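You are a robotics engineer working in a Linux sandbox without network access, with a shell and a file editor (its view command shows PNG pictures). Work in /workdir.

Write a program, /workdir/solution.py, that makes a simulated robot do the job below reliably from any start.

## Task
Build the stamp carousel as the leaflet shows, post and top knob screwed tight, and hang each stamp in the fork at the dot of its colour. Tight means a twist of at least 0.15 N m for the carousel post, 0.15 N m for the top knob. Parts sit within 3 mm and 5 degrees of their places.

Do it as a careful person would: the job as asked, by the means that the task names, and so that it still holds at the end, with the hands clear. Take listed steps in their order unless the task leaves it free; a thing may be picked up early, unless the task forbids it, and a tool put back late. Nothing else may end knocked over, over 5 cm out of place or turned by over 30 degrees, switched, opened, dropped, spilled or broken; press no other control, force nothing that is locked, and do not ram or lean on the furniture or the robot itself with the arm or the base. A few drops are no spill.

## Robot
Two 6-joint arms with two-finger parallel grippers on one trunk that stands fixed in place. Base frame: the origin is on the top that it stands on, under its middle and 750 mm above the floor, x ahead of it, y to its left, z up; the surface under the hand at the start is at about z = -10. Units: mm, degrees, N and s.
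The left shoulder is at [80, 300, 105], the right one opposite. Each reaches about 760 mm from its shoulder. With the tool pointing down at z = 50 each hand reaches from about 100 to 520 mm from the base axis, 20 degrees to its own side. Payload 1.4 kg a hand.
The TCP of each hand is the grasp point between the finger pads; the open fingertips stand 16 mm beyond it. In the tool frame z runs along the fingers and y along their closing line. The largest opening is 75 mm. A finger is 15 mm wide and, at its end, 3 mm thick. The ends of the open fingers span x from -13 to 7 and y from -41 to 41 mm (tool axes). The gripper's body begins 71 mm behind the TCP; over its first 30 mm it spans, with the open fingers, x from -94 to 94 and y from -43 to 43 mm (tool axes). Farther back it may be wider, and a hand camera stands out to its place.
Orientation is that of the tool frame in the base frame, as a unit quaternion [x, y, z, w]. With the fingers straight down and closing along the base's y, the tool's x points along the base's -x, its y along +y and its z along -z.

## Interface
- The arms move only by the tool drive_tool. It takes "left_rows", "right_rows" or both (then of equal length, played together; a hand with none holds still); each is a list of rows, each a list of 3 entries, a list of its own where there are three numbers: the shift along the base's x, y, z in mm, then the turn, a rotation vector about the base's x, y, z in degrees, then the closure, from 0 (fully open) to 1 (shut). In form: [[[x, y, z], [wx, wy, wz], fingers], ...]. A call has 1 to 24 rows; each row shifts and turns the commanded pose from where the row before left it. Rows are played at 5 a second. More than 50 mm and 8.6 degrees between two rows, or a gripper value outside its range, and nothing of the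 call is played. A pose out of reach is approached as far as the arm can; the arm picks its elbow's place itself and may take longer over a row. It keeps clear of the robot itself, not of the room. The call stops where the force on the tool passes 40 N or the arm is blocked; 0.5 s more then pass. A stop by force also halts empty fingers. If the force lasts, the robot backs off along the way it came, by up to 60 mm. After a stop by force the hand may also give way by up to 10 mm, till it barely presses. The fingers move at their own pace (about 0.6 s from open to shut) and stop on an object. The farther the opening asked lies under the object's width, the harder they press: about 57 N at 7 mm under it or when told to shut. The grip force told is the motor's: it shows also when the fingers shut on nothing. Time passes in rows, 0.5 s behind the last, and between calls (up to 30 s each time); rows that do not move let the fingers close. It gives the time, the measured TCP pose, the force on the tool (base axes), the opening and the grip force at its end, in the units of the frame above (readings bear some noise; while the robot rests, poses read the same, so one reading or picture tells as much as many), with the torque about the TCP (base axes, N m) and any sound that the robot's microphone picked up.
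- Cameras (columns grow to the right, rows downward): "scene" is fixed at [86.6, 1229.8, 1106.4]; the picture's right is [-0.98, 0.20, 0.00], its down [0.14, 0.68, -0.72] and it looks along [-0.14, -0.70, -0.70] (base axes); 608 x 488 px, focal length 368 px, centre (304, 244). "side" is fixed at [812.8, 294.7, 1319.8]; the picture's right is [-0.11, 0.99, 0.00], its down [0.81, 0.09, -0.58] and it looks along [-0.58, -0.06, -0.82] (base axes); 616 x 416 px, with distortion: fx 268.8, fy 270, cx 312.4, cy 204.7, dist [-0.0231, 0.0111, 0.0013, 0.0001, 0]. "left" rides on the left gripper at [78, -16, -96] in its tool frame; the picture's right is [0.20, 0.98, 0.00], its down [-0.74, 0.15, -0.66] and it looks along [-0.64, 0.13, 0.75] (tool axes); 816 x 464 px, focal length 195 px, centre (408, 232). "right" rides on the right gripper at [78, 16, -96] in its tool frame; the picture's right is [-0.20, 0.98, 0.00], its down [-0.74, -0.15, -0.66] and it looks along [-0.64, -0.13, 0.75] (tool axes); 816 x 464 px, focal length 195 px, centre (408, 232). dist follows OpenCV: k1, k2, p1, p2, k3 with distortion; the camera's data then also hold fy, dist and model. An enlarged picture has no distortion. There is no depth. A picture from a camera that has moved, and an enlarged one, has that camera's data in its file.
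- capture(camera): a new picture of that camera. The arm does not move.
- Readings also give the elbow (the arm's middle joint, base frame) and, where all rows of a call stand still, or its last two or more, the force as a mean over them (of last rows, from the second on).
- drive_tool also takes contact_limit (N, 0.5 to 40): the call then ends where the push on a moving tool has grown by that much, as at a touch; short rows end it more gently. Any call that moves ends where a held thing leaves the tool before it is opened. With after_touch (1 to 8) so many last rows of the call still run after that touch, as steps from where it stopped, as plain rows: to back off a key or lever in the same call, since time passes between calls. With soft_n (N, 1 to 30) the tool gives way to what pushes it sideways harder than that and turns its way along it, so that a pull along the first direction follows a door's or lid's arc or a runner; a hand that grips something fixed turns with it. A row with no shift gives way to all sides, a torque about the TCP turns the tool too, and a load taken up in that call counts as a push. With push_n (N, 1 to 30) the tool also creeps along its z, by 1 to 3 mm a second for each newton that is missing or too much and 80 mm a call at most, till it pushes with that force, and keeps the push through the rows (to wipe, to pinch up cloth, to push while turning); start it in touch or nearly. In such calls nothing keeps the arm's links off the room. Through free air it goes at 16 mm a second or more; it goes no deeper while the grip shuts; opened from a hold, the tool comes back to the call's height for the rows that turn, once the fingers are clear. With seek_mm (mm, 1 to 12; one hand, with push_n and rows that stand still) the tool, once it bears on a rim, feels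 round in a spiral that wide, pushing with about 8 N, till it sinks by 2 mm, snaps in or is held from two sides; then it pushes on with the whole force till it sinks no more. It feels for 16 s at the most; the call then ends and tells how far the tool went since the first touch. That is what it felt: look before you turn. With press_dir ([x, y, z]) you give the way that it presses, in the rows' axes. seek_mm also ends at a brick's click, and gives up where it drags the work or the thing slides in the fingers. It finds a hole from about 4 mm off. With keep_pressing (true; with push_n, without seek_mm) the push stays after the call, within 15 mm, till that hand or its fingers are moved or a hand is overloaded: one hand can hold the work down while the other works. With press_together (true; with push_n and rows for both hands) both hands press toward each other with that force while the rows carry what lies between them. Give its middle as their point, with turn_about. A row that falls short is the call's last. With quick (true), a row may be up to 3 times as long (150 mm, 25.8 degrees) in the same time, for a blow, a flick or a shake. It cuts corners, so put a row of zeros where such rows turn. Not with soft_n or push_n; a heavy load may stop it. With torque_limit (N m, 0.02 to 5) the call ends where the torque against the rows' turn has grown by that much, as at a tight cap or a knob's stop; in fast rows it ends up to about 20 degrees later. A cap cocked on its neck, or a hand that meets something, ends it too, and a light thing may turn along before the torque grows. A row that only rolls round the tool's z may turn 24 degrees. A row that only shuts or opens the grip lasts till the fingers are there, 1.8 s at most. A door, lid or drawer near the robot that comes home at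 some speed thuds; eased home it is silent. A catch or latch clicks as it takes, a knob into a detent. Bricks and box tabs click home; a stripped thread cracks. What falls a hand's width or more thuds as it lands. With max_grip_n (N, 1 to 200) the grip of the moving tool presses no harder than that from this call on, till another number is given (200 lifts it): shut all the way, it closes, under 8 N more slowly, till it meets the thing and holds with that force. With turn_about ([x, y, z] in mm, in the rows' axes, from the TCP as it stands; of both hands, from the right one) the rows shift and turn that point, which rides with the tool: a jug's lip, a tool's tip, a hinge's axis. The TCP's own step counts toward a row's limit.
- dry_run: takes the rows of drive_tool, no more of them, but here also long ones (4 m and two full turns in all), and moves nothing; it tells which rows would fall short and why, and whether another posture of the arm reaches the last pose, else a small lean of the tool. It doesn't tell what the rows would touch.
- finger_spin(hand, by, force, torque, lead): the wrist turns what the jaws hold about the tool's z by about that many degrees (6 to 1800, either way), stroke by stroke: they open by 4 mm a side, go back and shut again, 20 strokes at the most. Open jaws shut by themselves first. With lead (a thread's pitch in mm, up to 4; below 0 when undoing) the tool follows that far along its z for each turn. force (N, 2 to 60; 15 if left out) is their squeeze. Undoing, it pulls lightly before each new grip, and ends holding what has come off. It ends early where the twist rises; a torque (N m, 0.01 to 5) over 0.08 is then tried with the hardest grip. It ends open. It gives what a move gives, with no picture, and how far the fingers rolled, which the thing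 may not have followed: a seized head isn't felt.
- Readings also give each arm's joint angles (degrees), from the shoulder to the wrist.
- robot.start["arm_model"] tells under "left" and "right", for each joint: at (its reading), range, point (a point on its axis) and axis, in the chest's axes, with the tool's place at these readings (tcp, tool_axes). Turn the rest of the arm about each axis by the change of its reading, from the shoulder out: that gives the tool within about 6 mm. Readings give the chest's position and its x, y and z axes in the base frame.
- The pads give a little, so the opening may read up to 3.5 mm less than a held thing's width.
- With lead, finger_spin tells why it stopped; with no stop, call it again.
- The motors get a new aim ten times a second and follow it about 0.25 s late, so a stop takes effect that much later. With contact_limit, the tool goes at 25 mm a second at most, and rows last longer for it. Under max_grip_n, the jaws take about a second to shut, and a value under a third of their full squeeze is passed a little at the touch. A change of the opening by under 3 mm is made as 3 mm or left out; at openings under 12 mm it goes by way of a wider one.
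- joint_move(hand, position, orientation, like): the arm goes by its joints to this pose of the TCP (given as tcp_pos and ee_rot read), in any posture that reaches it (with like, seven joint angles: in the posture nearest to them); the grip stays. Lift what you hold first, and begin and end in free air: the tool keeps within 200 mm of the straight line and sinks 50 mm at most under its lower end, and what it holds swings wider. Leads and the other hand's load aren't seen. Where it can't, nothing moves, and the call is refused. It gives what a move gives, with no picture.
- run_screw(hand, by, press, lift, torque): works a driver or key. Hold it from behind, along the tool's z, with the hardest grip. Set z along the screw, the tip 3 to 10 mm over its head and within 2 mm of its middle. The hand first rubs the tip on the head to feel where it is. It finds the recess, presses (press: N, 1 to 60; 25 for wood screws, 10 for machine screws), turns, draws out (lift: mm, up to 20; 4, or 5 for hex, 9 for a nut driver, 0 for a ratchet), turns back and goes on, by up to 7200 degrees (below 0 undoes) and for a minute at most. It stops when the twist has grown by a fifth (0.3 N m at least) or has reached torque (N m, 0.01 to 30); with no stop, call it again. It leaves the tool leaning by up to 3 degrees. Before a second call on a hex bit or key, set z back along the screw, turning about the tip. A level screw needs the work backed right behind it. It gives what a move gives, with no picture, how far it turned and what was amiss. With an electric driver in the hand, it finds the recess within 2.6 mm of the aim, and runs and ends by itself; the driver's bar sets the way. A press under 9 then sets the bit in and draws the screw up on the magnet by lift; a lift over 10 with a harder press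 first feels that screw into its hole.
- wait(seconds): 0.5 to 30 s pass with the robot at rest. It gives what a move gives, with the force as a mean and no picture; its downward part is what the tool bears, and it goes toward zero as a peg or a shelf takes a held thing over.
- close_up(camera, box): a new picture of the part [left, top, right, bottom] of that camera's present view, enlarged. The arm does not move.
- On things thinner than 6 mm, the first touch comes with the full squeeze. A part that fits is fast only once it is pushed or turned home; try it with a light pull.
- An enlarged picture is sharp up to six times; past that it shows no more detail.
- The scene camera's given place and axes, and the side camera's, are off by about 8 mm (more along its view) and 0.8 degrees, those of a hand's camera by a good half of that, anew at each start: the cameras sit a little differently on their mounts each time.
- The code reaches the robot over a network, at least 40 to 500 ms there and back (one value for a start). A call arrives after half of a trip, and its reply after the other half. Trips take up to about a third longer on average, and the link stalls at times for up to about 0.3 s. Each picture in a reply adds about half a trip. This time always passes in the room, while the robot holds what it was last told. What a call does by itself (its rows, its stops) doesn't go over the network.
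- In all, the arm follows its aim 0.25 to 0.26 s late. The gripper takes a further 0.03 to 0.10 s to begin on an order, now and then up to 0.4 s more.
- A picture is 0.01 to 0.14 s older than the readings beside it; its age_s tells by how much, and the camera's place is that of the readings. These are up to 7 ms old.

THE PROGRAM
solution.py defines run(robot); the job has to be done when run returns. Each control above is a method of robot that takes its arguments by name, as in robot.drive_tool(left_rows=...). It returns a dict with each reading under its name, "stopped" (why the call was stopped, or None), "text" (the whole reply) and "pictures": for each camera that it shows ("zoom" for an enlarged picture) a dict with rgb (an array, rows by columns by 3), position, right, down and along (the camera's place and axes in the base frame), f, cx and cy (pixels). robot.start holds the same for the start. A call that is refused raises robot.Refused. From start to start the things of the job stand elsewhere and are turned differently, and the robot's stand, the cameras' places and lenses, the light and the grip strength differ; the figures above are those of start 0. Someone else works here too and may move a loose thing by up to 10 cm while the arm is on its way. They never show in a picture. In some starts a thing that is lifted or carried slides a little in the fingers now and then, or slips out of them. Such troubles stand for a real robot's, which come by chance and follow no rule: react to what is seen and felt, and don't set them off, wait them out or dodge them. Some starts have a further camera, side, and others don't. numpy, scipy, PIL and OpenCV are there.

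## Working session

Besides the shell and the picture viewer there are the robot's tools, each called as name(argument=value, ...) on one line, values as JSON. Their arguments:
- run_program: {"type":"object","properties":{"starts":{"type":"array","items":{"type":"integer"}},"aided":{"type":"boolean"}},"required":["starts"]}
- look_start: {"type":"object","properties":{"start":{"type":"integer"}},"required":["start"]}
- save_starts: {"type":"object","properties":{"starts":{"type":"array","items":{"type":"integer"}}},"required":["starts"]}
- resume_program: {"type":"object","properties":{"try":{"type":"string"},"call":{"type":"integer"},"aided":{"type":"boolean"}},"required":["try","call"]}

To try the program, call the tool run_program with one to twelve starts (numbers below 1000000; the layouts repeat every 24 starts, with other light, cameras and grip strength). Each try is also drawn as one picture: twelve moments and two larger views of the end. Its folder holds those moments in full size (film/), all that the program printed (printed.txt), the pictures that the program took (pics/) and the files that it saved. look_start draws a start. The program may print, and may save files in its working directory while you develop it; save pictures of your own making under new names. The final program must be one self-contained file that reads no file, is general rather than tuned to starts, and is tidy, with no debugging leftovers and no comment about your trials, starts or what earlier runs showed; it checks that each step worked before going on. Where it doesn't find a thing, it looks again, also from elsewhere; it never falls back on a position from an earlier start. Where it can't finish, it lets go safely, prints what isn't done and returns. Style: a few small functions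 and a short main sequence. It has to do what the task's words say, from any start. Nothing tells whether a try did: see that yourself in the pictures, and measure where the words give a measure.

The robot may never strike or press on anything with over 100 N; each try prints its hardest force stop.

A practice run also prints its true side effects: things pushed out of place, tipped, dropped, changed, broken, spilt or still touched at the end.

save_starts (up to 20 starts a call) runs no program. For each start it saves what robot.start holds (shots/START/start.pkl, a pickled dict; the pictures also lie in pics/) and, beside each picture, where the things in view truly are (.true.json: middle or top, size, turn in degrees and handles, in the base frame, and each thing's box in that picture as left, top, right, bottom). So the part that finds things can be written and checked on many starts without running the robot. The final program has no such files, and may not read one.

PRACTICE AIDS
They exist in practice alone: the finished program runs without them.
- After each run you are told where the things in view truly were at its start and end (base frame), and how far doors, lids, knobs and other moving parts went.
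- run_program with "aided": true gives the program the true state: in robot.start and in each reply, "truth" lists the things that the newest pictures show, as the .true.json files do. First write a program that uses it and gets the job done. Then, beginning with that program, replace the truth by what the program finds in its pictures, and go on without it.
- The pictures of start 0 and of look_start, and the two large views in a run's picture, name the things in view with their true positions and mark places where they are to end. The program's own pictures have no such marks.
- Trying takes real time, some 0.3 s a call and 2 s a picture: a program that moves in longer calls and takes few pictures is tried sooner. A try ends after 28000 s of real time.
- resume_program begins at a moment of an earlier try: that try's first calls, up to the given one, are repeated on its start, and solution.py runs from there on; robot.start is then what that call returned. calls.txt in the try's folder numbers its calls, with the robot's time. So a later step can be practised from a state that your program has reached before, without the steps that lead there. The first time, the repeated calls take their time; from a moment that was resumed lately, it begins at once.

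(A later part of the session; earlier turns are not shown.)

run_program(starts=[313,314,315,316,317,318,319,320,321,322,323,324], aided=false)

```text
start 313: the program ran to its end; ended at 2172 s after 723 calls; force stops 0; side effects: none; picture: runs/038_start313/film.png
truly, at the start (base frame, mm): carousel foot middle [357.0, -140.0, 10.0], turned -115.0 degrees; brass collar middle [341.0, 1.0, 10.0], turned -71.0 degrees; red urgent stamp middle [336.0, -393.0, 34.0], turned -90.0 degrees; blue copy stamp middle [325.0, -250.0, 26.0], turned -171.0 degrees; green paid stamp middle [396.0, -393.0, 34.0], turned -90.0 degrees; purple filed stamp middle [276.0, -393.0, 34.0], turned -90.0 degrees; white sent stamp middle [410.0, -262.0, 26.0], turned -18.0 degrees; orange void stamp middle [226.0, -454.0, 26.0], turned -13.0 degrees; black checked stamp middle [347.0, -342.0, 34.0], turned 19.0 degrees; stamp wheel middle [344.0, 118.0, 14.0], turned -90.0 degrees; nylon spacer middle [70.0, 120.0, 1.0], turned -112.0 degrees; carousel post middle [470.0, 61.0, 8.0], turned -21.0 degrees; top knob middle [122.0, 187.0, 9.0], turned -3.0 degrees; stamp board middle [306.0, -355.0, 0.0], turned -90.0 degrees; carousel parts board middle [318.0, 100.0, 6.0], turned -90.0 degrees; carousel leaflet middle [597.0, -146.0, 129.0], turned -90.0 degrees
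truly, at the end (base frame, mm): carousel foot middle [357.0, -139.0, 10.0], turned -117.0 degrees; brass collar middle [357.0, -140.0, 70.0], turned -86.0 degrees; red urgent stamp middle [299.0, -103.0, 67.0], turned -122.0 degrees; blue copy stamp middle [291.0, -155.0, 67.0], turned -76.0 degrees; green paid stamp middle [321.0, -197.0, 67.0], turned -32.0 degrees; yellow draft stamp middle [372.0, -206.0, 67.0], turned 14.0 degrees; purple filed stamp middle [415.0, -176.0, 67.0], turned 58.0 degrees; white sent stamp middle [423.0, -124.0, 67.0], turned 106.0 degrees; orange void stamp middle [393.0, -83.0, 67.0], turned 148.0 degrees; black checked stamp middle [341.0, -74.0, 67.0], turned -168.0 degrees; stamp wheel middle [357.0, -140.0, 85.0], turned -122.0 degrees; nylon spacer middle [357.0, -140.0, 99.0], turned 157.0 degrees; carousel post middle [357.0, -139.0, 63.0], turned 83.0 degrees; top knob middle [357.0, -139.0, 117.0], turned -124.0 degrees; stamp board middle [306.0, -355.0, 0.0], turned -90.0 degrees; carousel parts board middle [319.0, 100.0, 6.0], turned -90.0 degrees
truly, parts that move: desktop drawer slides from 0 (shut) to 200 (open) mm: 200 at the start, 200 to 200 on the way, 200 at the end
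The post is tightened with 0.26 N m.
The knob is tightened with 0.51 N m.
The carousel is built and all stamps hang.

start 314: the program ran to its end; ended at 2508 s after 939 calls; force stops 0; side effects: none; picture: runs/038_start314/film.png
truly, at the start (base frame, mm): carousel foot middle [408.0, -111.0, 12.0], turned 75.0 degrees; brass collar middle [408.0, -2.0, 3.0], turned 70.0 degrees; red urgent stamp middle [402.0, -340.0, 36.0], turned -86.0 degrees; blue copy stamp middle [346.0, -268.0, 36.0], turned -112.0 degrees; green paid stamp middle [462.0, -336.0, 36.0], turned -86.0 degrees; yellow draft stamp middle [277.0, -272.0, 36.0], turned -86.0 degrees; purple filed stamp middle [386.0, -414.0, 10.0], turned 46.0 degrees; white sent stamp middle [457.0, -260.0, 36.0], turned -86.0 degrees; orange void stamp middle [174.0, -396.0, 28.0], turned -151.0 degrees; black checked stamp middle [397.0, -264.0, 36.0], turned -86.0 degrees; stamp wheel middle [374.0, 170.0, 15.0], turned -86.0 degrees; nylon spacer middle [77.0, 155.0, 2.0], turned -94.0 degrees; carousel post middle [507.0, 32.0, 6.0], turned -20.0 degrees; top knob middle [167.0, 253.0, 10.0], turned 65.0 degrees; stamp board middle [369.0, -304.0, 2.0], turned -86.0 degrees; carousel parts board middle [349.0, 151.0, 7.0], turned -86.0 degrees
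truly, at the end (base frame, mm): carousel foot middle [330.0, -60.0, 12.0], turned 73.0 degrees; brass collar middle [330.0, -60.0, 71.0], turned 99.0 degrees; red urgent stamp middle [301.0, 3.0, 69.0], turned -154.0 degrees; blue copy stamp middle [267.0, -37.0, 69.0], turned -110.0 degrees; green paid stamp middle [269.0, -89.0, 69.0], turned -65.0 degrees; yellow draft stamp middle [307.0, -123.0, 69.0], turned -20.0 degrees; purple filed stamp middle [359.0, -120.0, 69.0], turned 26.0 degrees; white sent stamp middle [394.0, -82.0, 69.0], turned 70.0 degrees; orange void stamp middle [391.0, -30.0, 69.0], turned 115.0 degrees; black checked stamp middle [352.0, 4.0, 69.0], turned 160.0 degrees; stamp wheel middle [330.0, -60.0, 86.0], turned -155.0 degrees; nylon spacer middle [330.0, -60.0, 100.0], turned -32.0 degrees; carousel post middle [330.0, -60.0, 64.0], turned 12.0 degrees; top knob middle [330.0, -60.0, 119.0], turned 2.0 degrees; stamp board middle [370.0, -304.0, 2.0], turned -86.0 degrees; carousel parts board middle [349.0, 151.0, 7.0], turned -86.0 degrees
truly, parts that move: desktop drawer slides from 0 (shut) to 200 (open) mm: 200 at the start, 200 to 200 on the way, 200 at the end
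Setback with the post: the carousel is not where it was
The post is tightened with 0.32 N m.
The knob is tightened with 0.58 N m.
Setback with the green stamp: the green stamp does not sit right
Setback with the purple stamp: the purple stamp faces the other way
The carousel is built and all stamps hang.

start 315: the program ran to its end; ended at 2233 s after 781 calls; force stops 0; side effects: none; picture: runs/038_start315/film.png
truly, at the start (base frame, mm): carousel foot middle [395.0, 155.0, 4.0], turned 43.0 degrees; brass collar middle [455.0, 247.0, -4.0], turned -110.0 degrees; red urgent stamp middle [237.0, -94.0, 28.0], turned -125.0 degrees; blue copy stamp middle [284.0, 76.0, 25.0], turned -156.0 degrees; green paid stamp middle [285.0, -130.0, 28.0], turned -107.0 degrees; yellow draft stamp middle [209.0, 71.0, 28.0], turned -132.0 degrees; purple filed stamp middle [166.0, -61.0, 25.0], turned -164.0 degrees; white sent stamp middle [330.0, -64.0, 28.0], turned -55.0 degrees; orange void stamp middle [131.0, 54.0, 26.0], turned -21.0 degrees; black checked stamp middle [290.0, 13.0, 28.0], turned 57.0 degrees; stamp wheel middle [624.0, 292.0, 8.0], turned -134.0 degrees; nylon spacer middle [447.0, 499.0, -5.0], turned -162.0 degrees; carousel post middle [611.0, 154.0, 49.0], turned -134.0 degrees; top knob middle [403.0, 554.0, 3.0], turned -179.0 degrees; carousel parts board middle [593.0, 297.0, 0.0], turned -134.0 degrees; stamp board middle [251.0, -17.0, -6.0], turned -132.0 degrees
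truly, at the end (base frame, mm): carousel foot middle [395.0, 156.0, 4.0], turned 40.0 degrees; brass collar middle [396.0, 156.0, 64.0], turned -160.0 degrees; red urgent stamp middle [335.0, 186.0, 61.0], turned -117.0 degrees; blue copy stamp middle [331.0, 135.0, 61.0], turned -73.0 degrees; green paid stamp middle [363.0, 95.0, 61.0], turned -28.0 degrees; yellow draft stamp middle [416.0, 91.0, 61.0], turned 19.0 degrees; purple filed stamp middle [454.0, 125.0, 61.0], turned 64.0 degrees; white sent stamp middle [459.0, 176.0, 61.0], turned 109.0 degrees; orange void stamp middle [426.0, 216.0, 61.0], turned 153.0 degrees; black checked stamp middle [374.0, 220.0, 61.0], turned -162.0 degrees; stamp wheel middle [395.0, 156.0, 79.0], turned -117.0 degrees; nylon spacer middle [395.0, 156.0, 93.0], turned 138.0 degrees; carousel post middle [395.0, 156.0, 57.0], turned -100.0 degrees; top knob middle [395.0, 156.0, 111.0], turned 148.0 degrees; stamp board middle [251.0, -17.0, -6.0], turned -132.0 degrees; carousel parts board middle [592.0, 296.0, 0.0], turned -134.0 degrees
Setback with the post: stopped in row 8 (left hand): the held thing left the tool; the commanded pose is now the measured one
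The post is tightened with 0.34 N m.
The knob is tightened with 0.52 N m.
The carousel is built and all stamps hang.

start 316: the program ran to its end; ended at 74 s after 51 calls; force stops 0; side effects: none; picture: runs/038_start316/film.png
truly, at the start (base frame, mm): carousel foot middle [569.0, -47.0, 5.0], turned 159.0 degrees; brass collar middle [693.0, -77.0, 4.0], turned -133.0 degrees; red urgent stamp middle [292.0, -76.0, 29.0], turned -162.0 degrees; blue copy stamp middle [379.0, -27.0, 29.0], turned 178.0 degrees; green paid stamp middle [290.0, -130.0, 29.0], turned -23.0 degrees; yellow draft stamp middle [382.0, 33.0, 29.0], turned 178.0 degrees; purple filed stamp middle [303.0, -25.0, 29.0], turned 178.0 degrees; white sent stamp middle [375.0, -147.0, 29.0], turned 178.0 degrees; orange void stamp middle [249.0, 105.0, 21.0], turned 7.0 degrees; black checked stamp middle [453.0, -48.0, 21.0], turned 59.0 degrees; stamp wheel middle [812.0, -108.0, 8.0], turned 178.0 degrees; nylon spacer middle [905.0, 148.0, -5.0], turned -13.0 degrees; carousel post middle [701.0, -191.0, 49.0], turned 178.0 degrees; top knob middle [814.0, 8.0, 11.0], turned -89.0 degrees; carousel leaflet middle [528.0, -341.0, 123.0], turned 179.0 degrees; stamp board middle [340.0, -56.0, -5.0], turned 178.0 degrees
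truly, at the end (base frame, mm): carousel foot middle [569.0, -47.0, 5.0], turned 159.0 degrees; brass collar middle [693.0, -77.0, 4.0], turned -133.0 degrees; red urgent stamp middle [292.0, -76.0, 29.0], turned -162.0 degrees; blue copy stamp middle [379.0, -27.0, 29.0], turned 178.0 degrees; green paid stamp middle [290.0, -130.0, 29.0], turned -23.0 degrees; yellow draft stamp middle [382.0, 33.0, 29.0], turned 178.0 degrees; purple filed stamp middle [303.0, -25.0, 29.0], turned 178.0 degrees; white sent stamp middle [375.0, -147.0, 29.0], turned 178.0 degrees; orange void stamp middle [249.0, 105.0, 21.0], turned 7.0 degrees; black checked stamp middle [453.0, -48.0, 21.0], turned 59.0 degrees; stamp wheel middle [812.0, -108.0, 8.0], turned 178.0 degrees; nylon spacer middle [905.0, 148.0, -5.0], turned -13.0 degrees; carousel post middle [701.0, -191.0, 49.0], turned 178.0 degrees; top knob middle [814.0, 8.0, 11.0], turned -89.0 degrees; carousel leaflet middle [528.0, -341.0, 123.0], turned 179.0 degrees; stamp board middle [340.0, -56.0, -5.0], turned 178.0 degrees
Cannot begin: cannot make out the wheel and the foot
Not done: post, collar, wheel, spacer, knob, yellow stamp, green stamp, blue stamp, red stamp, black stamp, orange stamp, white stamp, purple stamp

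start 317: the program ran to its end; ended at 2587 s after 1145 calls; force stops 0; side effects: none; picture: runs/038_start317/film.png
truly, at the start (base frame, mm): carousel foot middle [332.0, -119.0, 10.0], turned -91.0 degrees; red urgent stamp middle [377.0, -373.0, 34.0], turned -87.0 degrees; blue copy stamp middle [272.0, -225.0, 26.0], turned -114.0 degrees; green paid stamp middle [449.0, -401.0, 34.0], turned 67.0 degrees; yellow draft stamp middle [254.0, -302.0, 34.0], turned -87.0 degrees; purple filed stamp middle [325.0, -409.0, 34.0], turned 174.0 degrees; white sent stamp middle [412.0, -222.0, 26.0], turned -66.0 degrees; orange void stamp middle [149.0, -443.0, 26.0], turned -152.0 degrees; black checked stamp middle [333.0, -225.0, 26.0], turned 22.0 degrees; stamp wheel middle [360.0, 138.0, 14.0], turned -87.0 degrees; nylon spacer middle [212.0, 122.0, 9.0], turned -30.0 degrees; carousel post middle [451.0, 34.0, 55.0], turned -87.0 degrees; top knob middle [236.0, 177.0, 17.0], turned 74.0 degrees; stamp board middle [345.0, -336.0, 0.0], turned -87.0 degrees; carousel parts board middle [335.0, 119.0, 6.0], turned -87.0 degrees; carousel leaflet middle [612.0, -105.0, 129.0], turned -89.0 degrees
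truly, at the end (base frame, mm): carousel foot middle [332.0, -119.0, 10.0], turned -91.0 degrees; red urgent stamp middle [399.0, -465.0, 34.0], turned -111.0 degrees; blue copy stamp middle [272.0, -225.0, 26.0], turned -114.0 degrees; green paid stamp middle [454.0, -520.0, 34.0], turned 43.0 degrees; yellow draft stamp middle [311.0, -350.0, 34.0], turned -105.0 degrees; purple filed stamp middle [331.0, -513.0, 7.0], turned 162.0 degrees; white sent stamp middle [416.0, -220.0, 26.0], turned -60.0 degrees; orange void stamp middle [149.0, -443.0, 26.0], turned -152.0 degrees; black checked stamp middle [357.0, -356.0, 21.0], turned 148.0 degrees; stamp wheel middle [332.0, -119.0, 85.0], turned -128.0 degrees; nylon spacer middle [332.0, -119.0, 99.0], turned -64.0 degrees; carousel post middle [332.0, -119.0, 63.0], turned -103.0 degrees; top knob middle [526.0, -484.0, 9.0], turned 39.0 degrees; stamp board middle [384.0, -420.0, 0.0], turned -111.0 degrees; carousel parts board middle [334.0, 119.0, 6.0], turned -87.0 degrees; carousel leaflet middle [614.0, -104.0, 129.0], turned -89.0 degrees
truly, parts that move: desktop drawer slides from 0 (shut) to 200 (open) mm: 200 at the start, 200 to 200 on the way, 200 at the end
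The post is tightened with 0.29 N m.
Setback with the collar: stopped in row 5 (right hand): the held thing left the tool; the commanded pose is now the measured one
Setback with the knob: the hand is blocked
Setback with the knob: missed the knob
Setback with the knob: no grasp within reach
Setback with the knob: no grasp within reach
Setback with the knob: no grasp within reach
Setback with the knob: no grasp within reach
Setback with the knob: no grasp within reach
Setback with the knob: no grasp within reach
Setback with the knob: no grasp within reach
Setback with the knob: no grasp within reach
Not done: knob, yellow stamp, green stamp, blue stamp, red stamp, black stamp, orange stamp, white stamp, purple stamp

start 318: the program ran to its end; ended at 2135 s after 788 calls; force stops 0; side effects: none; picture: runs/038_start318/film.png
truly, at the start (base frame, mm): carousel foot middle [381.0, -17.0, 6.0], turned 46.0 degrees; brass collar middle [431.0, 128.0, 3.0], turned 5.0 degrees; red urgent stamp middle [351.0, -245.0, 30.0], turned -94.0 degrees; blue copy stamp middle [297.0, -164.0, 30.0], turned -94.0 degrees; green paid stamp middle [429.0, -240.0, 30.0], turned 102.0 degrees; yellow draft stamp middle [237.0, -160.0, 30.0], turned -94.0 degrees; purple filed stamp middle [301.0, -277.0, 30.0], turned -173.0 degrees; white sent stamp middle [439.0, -182.0, 30.0], turned 97.0 degrees; orange void stamp middle [145.0, -213.0, 22.0], turned 6.0 degrees; black checked stamp middle [344.0, -172.0, 30.0], turned 120.0 degrees; stamp wheel middle [407.0, 271.0, 10.0], turned -97.0 degrees; nylon spacer middle [280.0, 276.0, 5.0], turned -153.0 degrees; carousel post middle [479.0, 154.0, 51.0], turned -97.0 degrees; top knob middle [161.0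, 383.0, 5.0], turned -51.0 degrees; carousel parts board middle [379.0, 256.0, 2.0], turned -97.0 degrees; stamp board middle [324.0, -204.0, -4.0], turned -94.0 degrees
truly, at the end (base frame, mm): carousel foot middle [381.0, -17.0, 6.0], turned 46.0 degrees; brass collar middle [381.0, -17.0, 66.0], turned 27.0 degrees; red urgent stamp middle [325.0, 25.0, 63.0], turned -127.0 degrees; blue copy stamp middle [312.0, -26.0, 63.0], turned -82.0 degrees; green paid stamp middle [339.0, -70.0, 63.0], turned -38.0 degrees; yellow draft stamp middle [389.0, -85.0, 63.0], turned 6.0 degrees; purple filed stamp middle [433.0, -58.0, 63.0], turned 51.0 degrees; white sent stamp middle [447.0, -8.0, 63.0], turned 97.0 degrees; orange void stamp middle [421.0, 37.0, 63.0], turned 140.0 degrees; black checked stamp middle [372.0, 50.0, 63.0], turned -173.0 degrees; stamp wheel middle [380.0, -17.0, 81.0], turned -128.0 degrees; nylon spacer middle [381.0, -17.0, 95.0], turned 162.0 degrees; carousel post middle [381.0, -17.0, 59.0], turned -126.0 degrees; top knob middle [381.0, -17.0, 113.0], turned -52.0 degrees; carousel parts board middle [379.0, 257.0, 2.0], turned -97.0 degrees; stamp board middle [324.0, -204.0, -4.0], turned -94.0 degrees
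The post is tightened with 0.30 N m.
The knob is tightened with 0.43 N m.
Setback with the blue stamp: the blue stamp does not sit right
Setback with the white stamp: the white stamp does not sit right
The carousel is built and all stamps hang.

start 319: the program ran to its end; ended at 1762 s after 631 calls; force stops 0; side effects: none; picture: runs/038_start319/film.png
truly, at the start (base frame, mm): carousel foot middle [370.0, 164.0, 12.0], turned 63.0 degrees; brass collar middle [445.0, 259.0, 11.0], turned -120.0 degrees; red urgent stamp middle [179.0, -6.0, 36.0], turned -139.0 degrees; blue copy stamp middle [196.0, 89.0, 36.0], turned -139.0 degrees; green paid stamp middle [230.0, -58.0, 36.0], turned -175.0 degrees; yellow draft stamp middle [157.0, 134.0, 36.0], turned -139.0 degrees; purple filed stamp middle [151.0, 33.0, 36.0], turned -54.0 degrees; white sent stamp middle [273.0, -26.0, 36.0], turned -25.0 degrees; orange void stamp middle [55.0, 89.0, 36.0], turned 176.0 degrees; black checked stamp middle [302.0, 61.0, 28.0], turned 124.0 degrees; stamp wheel middle [573.0, 310.0, 15.0], turned -136.0 degrees; nylon spacer middle [471.0, 500.0, 3.0], turned 70.0 degrees; carousel post middle [556.0, 173.0, 57.0], turned -136.0 degrees; top knob middle [532.0, 480.0, 18.0], turned 32.0 degrees; carousel parts board middle [542.0, 316.0, 7.0], turned -136.0 degrees; carousel leaflet middle [537.0, -37.0, 131.0], turned -139.0 degrees
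truly, at the end (base frame, mm): carousel foot middle [370.0, 165.0, 12.0], turned 61.0 degrees; brass collar middle [370.0, 165.0, 72.0], turned -146.0 degrees; red urgent stamp middle [340.0, 226.0, 69.0], turned -153.0 degrees; blue copy stamp middle [306.0, 186.0, 69.0], turned -107.0 degrees; green paid stamp middle [310.0, 135.0, 69.0], turned -62.0 degrees; yellow draft stamp middle [348.0, 101.0, 69.0], turned -18.0 degrees; purple filed stamp middle [399.0, 105.0, 69.0], turned 27.0 degrees; white sent stamp middle [434.0, 144.0, 69.0], turned 72.0 degrees; orange void stamp middle [430.0, 196.0, 69.0], turned 115.0 degrees; black checked stamp middle [390.0, 230.0, 69.0], turned 161.0 degrees; stamp wheel middle [370.0, 165.0, 87.0], turned -153.0 degrees; nylon spacer middle [370.0, 165.0, 101.0], turned 21.0 degrees; carousel post middle [370.0, 165.0, 65.0], turned -137.0 degrees; top knob middle [370.0, 165.0, 119.0], turned 0.0 degrees; carousel parts board middle [542.0, 315.0, 7.0], turned -136.0 degrees; carousel leaflet middle [537.0, -37.0, 131.0], turned -139.0 degrees
The post is tightened with 0.31 N m.
The knob is tightened with 0.58 N m.
The carousel is built and all stamps hang.

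start 320: the program ran to its end; ended at 1822 s after 632 calls; force stops 0; side effects: none; picture: runs/038_start320/film.png
truly, at the start (base frame, mm): carousel foot middle [319.0, 211.0, 13.0], turned 168.0 degrees; brass collar middle [357.0, 369.0, 13.0], turned -133.0 degrees; red urgent stamp middle [154.0, -22.0, 37.0], turned -48.0 degrees; blue copy stamp middle [202.0, 151.0, 29.0], turned 128.0 degrees; green paid stamp middle [213.0, -60.0, 37.0], turned -133.0 degrees; yellow draft stamp middle [132.0, 118.0, 37.0], turned -133.0 degrees; purple filed stamp middle [125.0, 22.0, 37.0], turned -133.0 degrees; white sent stamp middle [297.0, 66.0, 29.0], turned -89.0 degrees; orange void stamp middle [-21.0, 129.0, 29.0], turned -21.0 degrees; black checked stamp middle [197.0, 11.0, 37.0], turned 63.0 degrees; stamp wheel middle [520.0, 353.0, 17.0], turned -133.0 degrees; nylon spacer middle [439.0, 479.0, 12.0], turned 13.0 degrees; carousel post middle [510.0, 215.0, 58.0], turned -133.0 degrees; top knob middle [397.0, 525.0, 12.0], turned -160.0 degrees; carousel parts board middle [488.0, 357.0, 9.0], turned -133.0 degrees; carousel leaflet middle [514.0, -16.0, 132.0], turned -130.0 degrees
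truly, at the end (base frame, mm): carousel foot middle [319.0, 211.0, 13.0], turned 168.0 degrees; brass collar middle [319.0, 211.0, 73.0], turned -168.0 degrees; red urgent stamp middle [284.0, 271.0, 70.0], turned -149.0 degrees; blue copy stamp middle [253.0, 228.0, 70.0], turned -105.0 degrees; green paid stamp middle [259.0, 177.0, 70.0], turned -60.0 degrees; yellow draft stamp middle [301.0, 146.0, 70.0], turned -14.0 degrees; purple filed stamp middle [352.0, 153.0, 70.0], turned 30.0 degrees; white sent stamp middle [384.0, 194.0, 70.0], turned 76.0 degrees; orange void stamp middle [376.0, 246.0, 70.0], turned 120.0 degrees; black checked stamp middle [335.0, 277.0, 70.0], turned 165.0 degrees; stamp wheel middle [319.0, 211.0, 88.0], turned -150.0 degrees; nylon spacer middle [319.0, 211.0, 102.0], turned -34.0 degrees; carousel post middle [319.0, 211.0, 66.0], turned -133.0 degrees; top knob middle [319.0, 211.0, 120.0], turned 154.0 degrees; carousel parts board middle [488.0, 357.0, 9.0], turned -133.0 degrees; carousel leaflet middle [514.0, -16.0, 132.0], turned -130.0 degrees
truly, parts that move: desktop drawer slides from 0 (shut) to 200 (open) mm: 200 at the start, 200 to 200 on the way, 200 at the end
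The post is tightened with 0.31 N m.
The knob is tightened with 0.44 N m.
The carousel is built and all stamps hang.

start 321: the program ran to its end; ended at 1886 s after 687 calls; force stops 0; side effects: none; picture: runs/038_start321/film.png
truly, at the start (base frame, mm): carousel foot middle [393.0, 160.0, 6.0], turned -148.0 degrees; brass collar middle [506.0, 178.0, -2.0], turned 87.0 degrees; red urgent stamp middle [204.0, -50.0, 30.0], turned 143.0 degrees; blue copy stamp middle [301.0, 112.0, 22.0], turned 152.0 degrees; green paid stamp middle [271.0, -105.0, 30.0], turned 58.0 degrees; yellow draft stamp middle [222.0, 97.0, 30.0], turned -141.0 degrees; white sent stamp middle [337.0, 61.0, 22.0], turned 120.0 degrees; orange void stamp middle [54.0, 145.0, 22.0], turned 4.0 degrees; black checked stamp middle [250.0, 38.0, 30.0], turned -176.0 degrees; stamp wheel middle [653.0, 278.0, 10.0], turned -138.0 degrees; carousel post middle [574.0, 121.0, 1.0], turned 48.0 degrees; top knob middle [596.0, 417.0, 13.0], turned -136.0 degrees; carousel parts board middle [622.0, 285.0, 2.0], turned -138.0 degrees; brown postal box front bottom flap middle [401.0, 332.0, -161.0], turned to 0.0 degrees (shut 90.0, open 0.0); stamp board middle [250.0, 4.0, -4.0], turned -141.0 degrees; carousel leaflet middle [596.0, -87.0, 125.0], turned -141.0 degrees
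truly, at the end (base frame, mm): carousel foot middle [393.0, 160.0, 6.0], turned -149.0 degrees; brass collar middle [393.0, 160.0, 66.0], turned 82.0 degrees; red urgent stamp middle [357.0, 218.0, 63.0], turned -149.0 degrees; blue copy stamp middle [326.0, 176.0, 63.0], turned -103.0 degrees; green paid stamp middle [335.0, 125.0, 63.0], turned -57.0 degrees; yellow draft stamp middle [377.0, 95.0, 63.0], turned -13.0 degrees; purple filed stamp middle [428.0, 103.0, 63.0], turned 32.0 degrees; white sent stamp middle [458.0, 145.0, 63.0], turned 75.0 degrees; orange void stamp middle [449.0, 196.0, 63.0], turned 121.0 degrees; black checked stamp middle [409.0, 226.0, 63.0], turned 165.0 degrees; stamp wheel middle [392.0, 161.0, 81.0], turned -149.0 degrees; nylon spacer middle [392.0, 160.0, 95.0], turned -33.0 degrees; carousel post middle [393.0, 160.0, 59.0], turned 147.0 degrees; top knob middle [393.0, 160.0, 113.0], turned -167.0 degrees; stamp board middle [250.0, 4.0, -4.0], turned -141.0 degrees; carousel leaflet middle [596.0, -87.0, 125.0], turned -141.0 degrees
truly, parts that move: brown postal box front bottom flap turns from 90 (shut) to 0 (open) degrees: 0 at the start, 0 to 0 on the way, 0 at the end
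The post is tightened with 0.32 N m.
The knob is tightened with 0.49 N m.
The carousel is built and all stamps hang.

start 322: the simulator could not run this start; take another

start 323: the program ran to its end; ended at 2170 s after 709 calls; force stops 0; side effects: none; picture: runs/038_start323/film.png
truly, at the start (base frame, mm): carousel foot middle [369.0, 111.0, 10.0], turned 88.0 degrees; brass collar middle [515.0, 137.0, 9.0], turned 25.0 degrees; red urgent stamp middle [161.0, -73.0, 34.0], turned 130.0 degrees; blue copy stamp middle [221.0, 51.0, 34.0], turned 107.0 degrees; green paid stamp middle [216.0, -103.0, 34.0], turned -141.0 degrees; yellow draft stamp middle [163.0, 85.0, 34.0], turned -141.0 degrees; purple filed stamp middle [120.0, -29.0, 34.0], turned 94.0 degrees; white sent stamp middle [256.0, -63.0, 34.0], turned -14.0 degrees; orange void stamp middle [31.0, 127.0, 26.0], turned -17.0 degrees; black checked stamp middle [238.0, -9.0, 34.0], turned -141.0 degrees; stamp wheel middle [581.0, 258.0, 13.0], turned -141.0 degrees; nylon spacer middle [499.0, 491.0, 1.0], turned 52.0 degrees; carousel post middle [566.0, 53.0, 5.0], turned 130.0 degrees; top knob middle [498.0, 376.0, 16.0], turned 102.0 degrees; carousel parts board middle [551.0, 267.0, 5.0], turned -141.0 degrees; brown postal box left bottom flap middle [374.0, 337.0, -151.0], turned to 0.0 degrees (shut 90.0, open 0.0)
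truly, at the end (base frame, mm): carousel foot middle [368.0, 113.0, 10.0], turned 85.0 degrees; brass collar middle [368.0, 113.0, 70.0], turned 14.0 degrees; red urgent stamp middle [351.0, 179.0, 67.0], turned -167.0 degrees; blue copy stamp middle [311.0, 147.0, 67.0], turned -121.0 degrees; green paid stamp middle [303.0, 97.0, 67.0], turned -75.0 degrees; yellow draft stamp middle [333.0, 55.0, 67.0], turned -30.0 degrees; purple filed stamp middle [384.0, 48.0, 67.0], turned 14.0 degrees; white sent stamp middle [426.0, 79.0, 67.0], turned 60.0 degrees; orange void stamp middle [433.0, 131.0, 67.0], turned 104.0 degrees; black checked stamp middle [403.0, 172.0, 67.0], turned 149.0 degrees; stamp wheel middle [368.0, 114.0, 85.0], turned -166.0 degrees; nylon spacer middle [368.0, 113.0, 99.0], turned -9.0 degrees; carousel post middle [368.0, 113.0, 63.0], turned 51.0 degrees; top knob middle [368.0, 113.0, 117.0], turned 53.0 degrees; carousel parts board middle [551.0, 266.0, 5.0], turned -142.0 degrees; carousel leaflet middle [546.0, -100.0, 129.0], turned -142.0 degrees
truly, parts that move: brown postal box left bottom flap turns from 90 (shut) to 0 (open) degrees: 0 at the start, 0 to 0 on the way, 0 at the end; brown postal box back bottom flap turns from 90 (shut) to 0 (open) degrees: 0 at the start, 0 to 0 on the way, 0 at the end; brown postal box right bottom flap turns from 90 (shut) to 0 (open) degrees: -0 at the start, -0 to -0 on the way, -0 at the end; brown postal box front bottom flap turns from 90 (shut) to 0 (open) degrees: 0 at the start, 0 to 0 on the way, 0 at the end
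The post is tightened with 0.29 N m.
The knob is tightened with 0.63 N m.
The carousel is built and all stamps hang.

start 324: the program ran to its end; ended at 1982 s after 692 calls; force stops 0; side effects: none; picture: runs/038_start324/film.png
truly, at the start (base frame, mm): carousel foot middle [373.0, 113.0, 6.0], turned -59.0 degrees; brass collar middle [418.0, 327.0, 5.0], turned -147.0 degrees; red urgent stamp middle [174.0, -28.0, 30.0], turned -141.0 degrees; blue copy stamp middle [224.0, 86.0, 30.0], turned 26.0 degrees; green paid stamp middle [212.0, -74.0, 30.0], turned -141.0 degrees; yellow draft stamp middle [157.0, 113.0, 30.0], turned -141.0 degrees; purple filed stamp middle [136.0, 18.0, 30.0], turned -141.0 degrees; white sent stamp middle [338.0, 14.0, 3.0], turned 144.0 degrees; orange void stamp middle [-4.0, 96.0, 22.0], turned 158.0 degrees; black checked stamp middle [210.0, 15.0, 30.0], turned 53.0 degrees; stamp wheel middle [572.0, 270.0, 9.0], turned -147.0 degrees; nylon spacer middle [498.0, 380.0, 4.0], turned -147.0 degrees; carousel post middle [528.0, 139.0, 50.0], turned -147.0 degrees; top knob middle [449.0, 462.0, 4.0], turned 171.0 degrees; carousel parts board middle [542.0, 282.0, 1.0], turned -147.0 degrees; carousel leaflet middle [539.0, -63.0, 124.0], turned -141.0 degrees
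truly, at the end (base frame, mm): carousel foot middle [373.0, 115.0, 6.0], turned -61.0 degrees; brass collar middle [373.0, 115.0, 65.0], turned -178.0 degrees; red urgent stamp middle [377.0, 184.0, 63.0], turned 176.0 degrees; blue copy stamp middle [328.0, 165.0, 63.0], turned -139.0 degrees; green paid stamp middle [304.0, 120.0, 63.0], turned -93.0 degrees; yellow draft stamp middle [320.0, 70.0, 63.0], turned -49.0 degrees; purple filed stamp middle [368.0, 47.0, 63.0], turned -4.0 degrees; white sent stamp middle [417.0, 64.0, 63.0], turned 42.0 degrees; orange void stamp middle [440.0, 110.0, 63.0], turned 86.0 degrees; black checked stamp middle [422.0, 159.0, 63.0], turned 131.0 degrees; stamp wheel middle [372.0, 115.0, 80.0], turned 176.0 degrees; nylon spacer middle [372.0, 115.0, 95.0], turned 166.0 degrees; carousel post middle [373.0, 115.0, 59.0], turned -164.0 degrees; top knob middle [373.0, 115.0, 113.0], turned 121.0 degrees; carousel parts board middle [542.0, 282.0, 1.0], turned -147.0 degrees; carousel leaflet middle [539.0, -63.0, 124.0], turned -141.0 degrees
The post is tightened with 0.31 N m.
The knob is tightened with 0.50 N m.
The carousel is built and all stamps hang.
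```

```bash
cd /workdir && ls runs | tail -15 && md5sum solution.py && cat runs/038_start317/printed.txt && ls runs/038_start317 && ls runs/038_start317/pics | wc -l && wc -l src/*.py
```

```text
037_start309
037_start310
037_start311
037_start312
038_start313
038_start314
038_start315
038_start316
038_start317
038_start318
038_start319
038_start320
038_start321
038_start323
038_start324
b815c88f3d9cb8c4a8d7c5cc32902bef  solution.py
The post is tightened with 0.29 N m.
Setback with the collar: stopped in row 5 (right hand): the held thing left the tool; the commanded pose is now the measured one
Setback with the knob: the hand is blocked
Setback with the knob: missed the knob
Setback with the knob: no grasp within reach
Setback with the knob: no grasp within reach
Setback with the knob: no grasp within reach
Setback with the knob: no grasp within reach
Setback with the knob: no grasp within reach
Setback with the knob: no grasp within reach
Setback with the knob: no grasp within reach
Setback with the knob: no grasp within reach
Not done: knob, yellow stamp, green stamp, blue stamp, red stamp, black stamp, orange stamp, white stamp, purple stamp
calls.txt
film
film.png
pics
printed.txt
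solution.py
882
  121 src/10_geom.py
   56 src/15_kin.py
  158 src/20_arm.py
  205 src/25_parts.py
  194 src/30_view.py
  107 src/35_calib.py
  229 src/40_plan.py
   82 src/50_survey.py
  134 src/55_find.py
  230 src/60_skills.py
  153 src/70_build.py
  143 src/80_main.py
 1812 total
```

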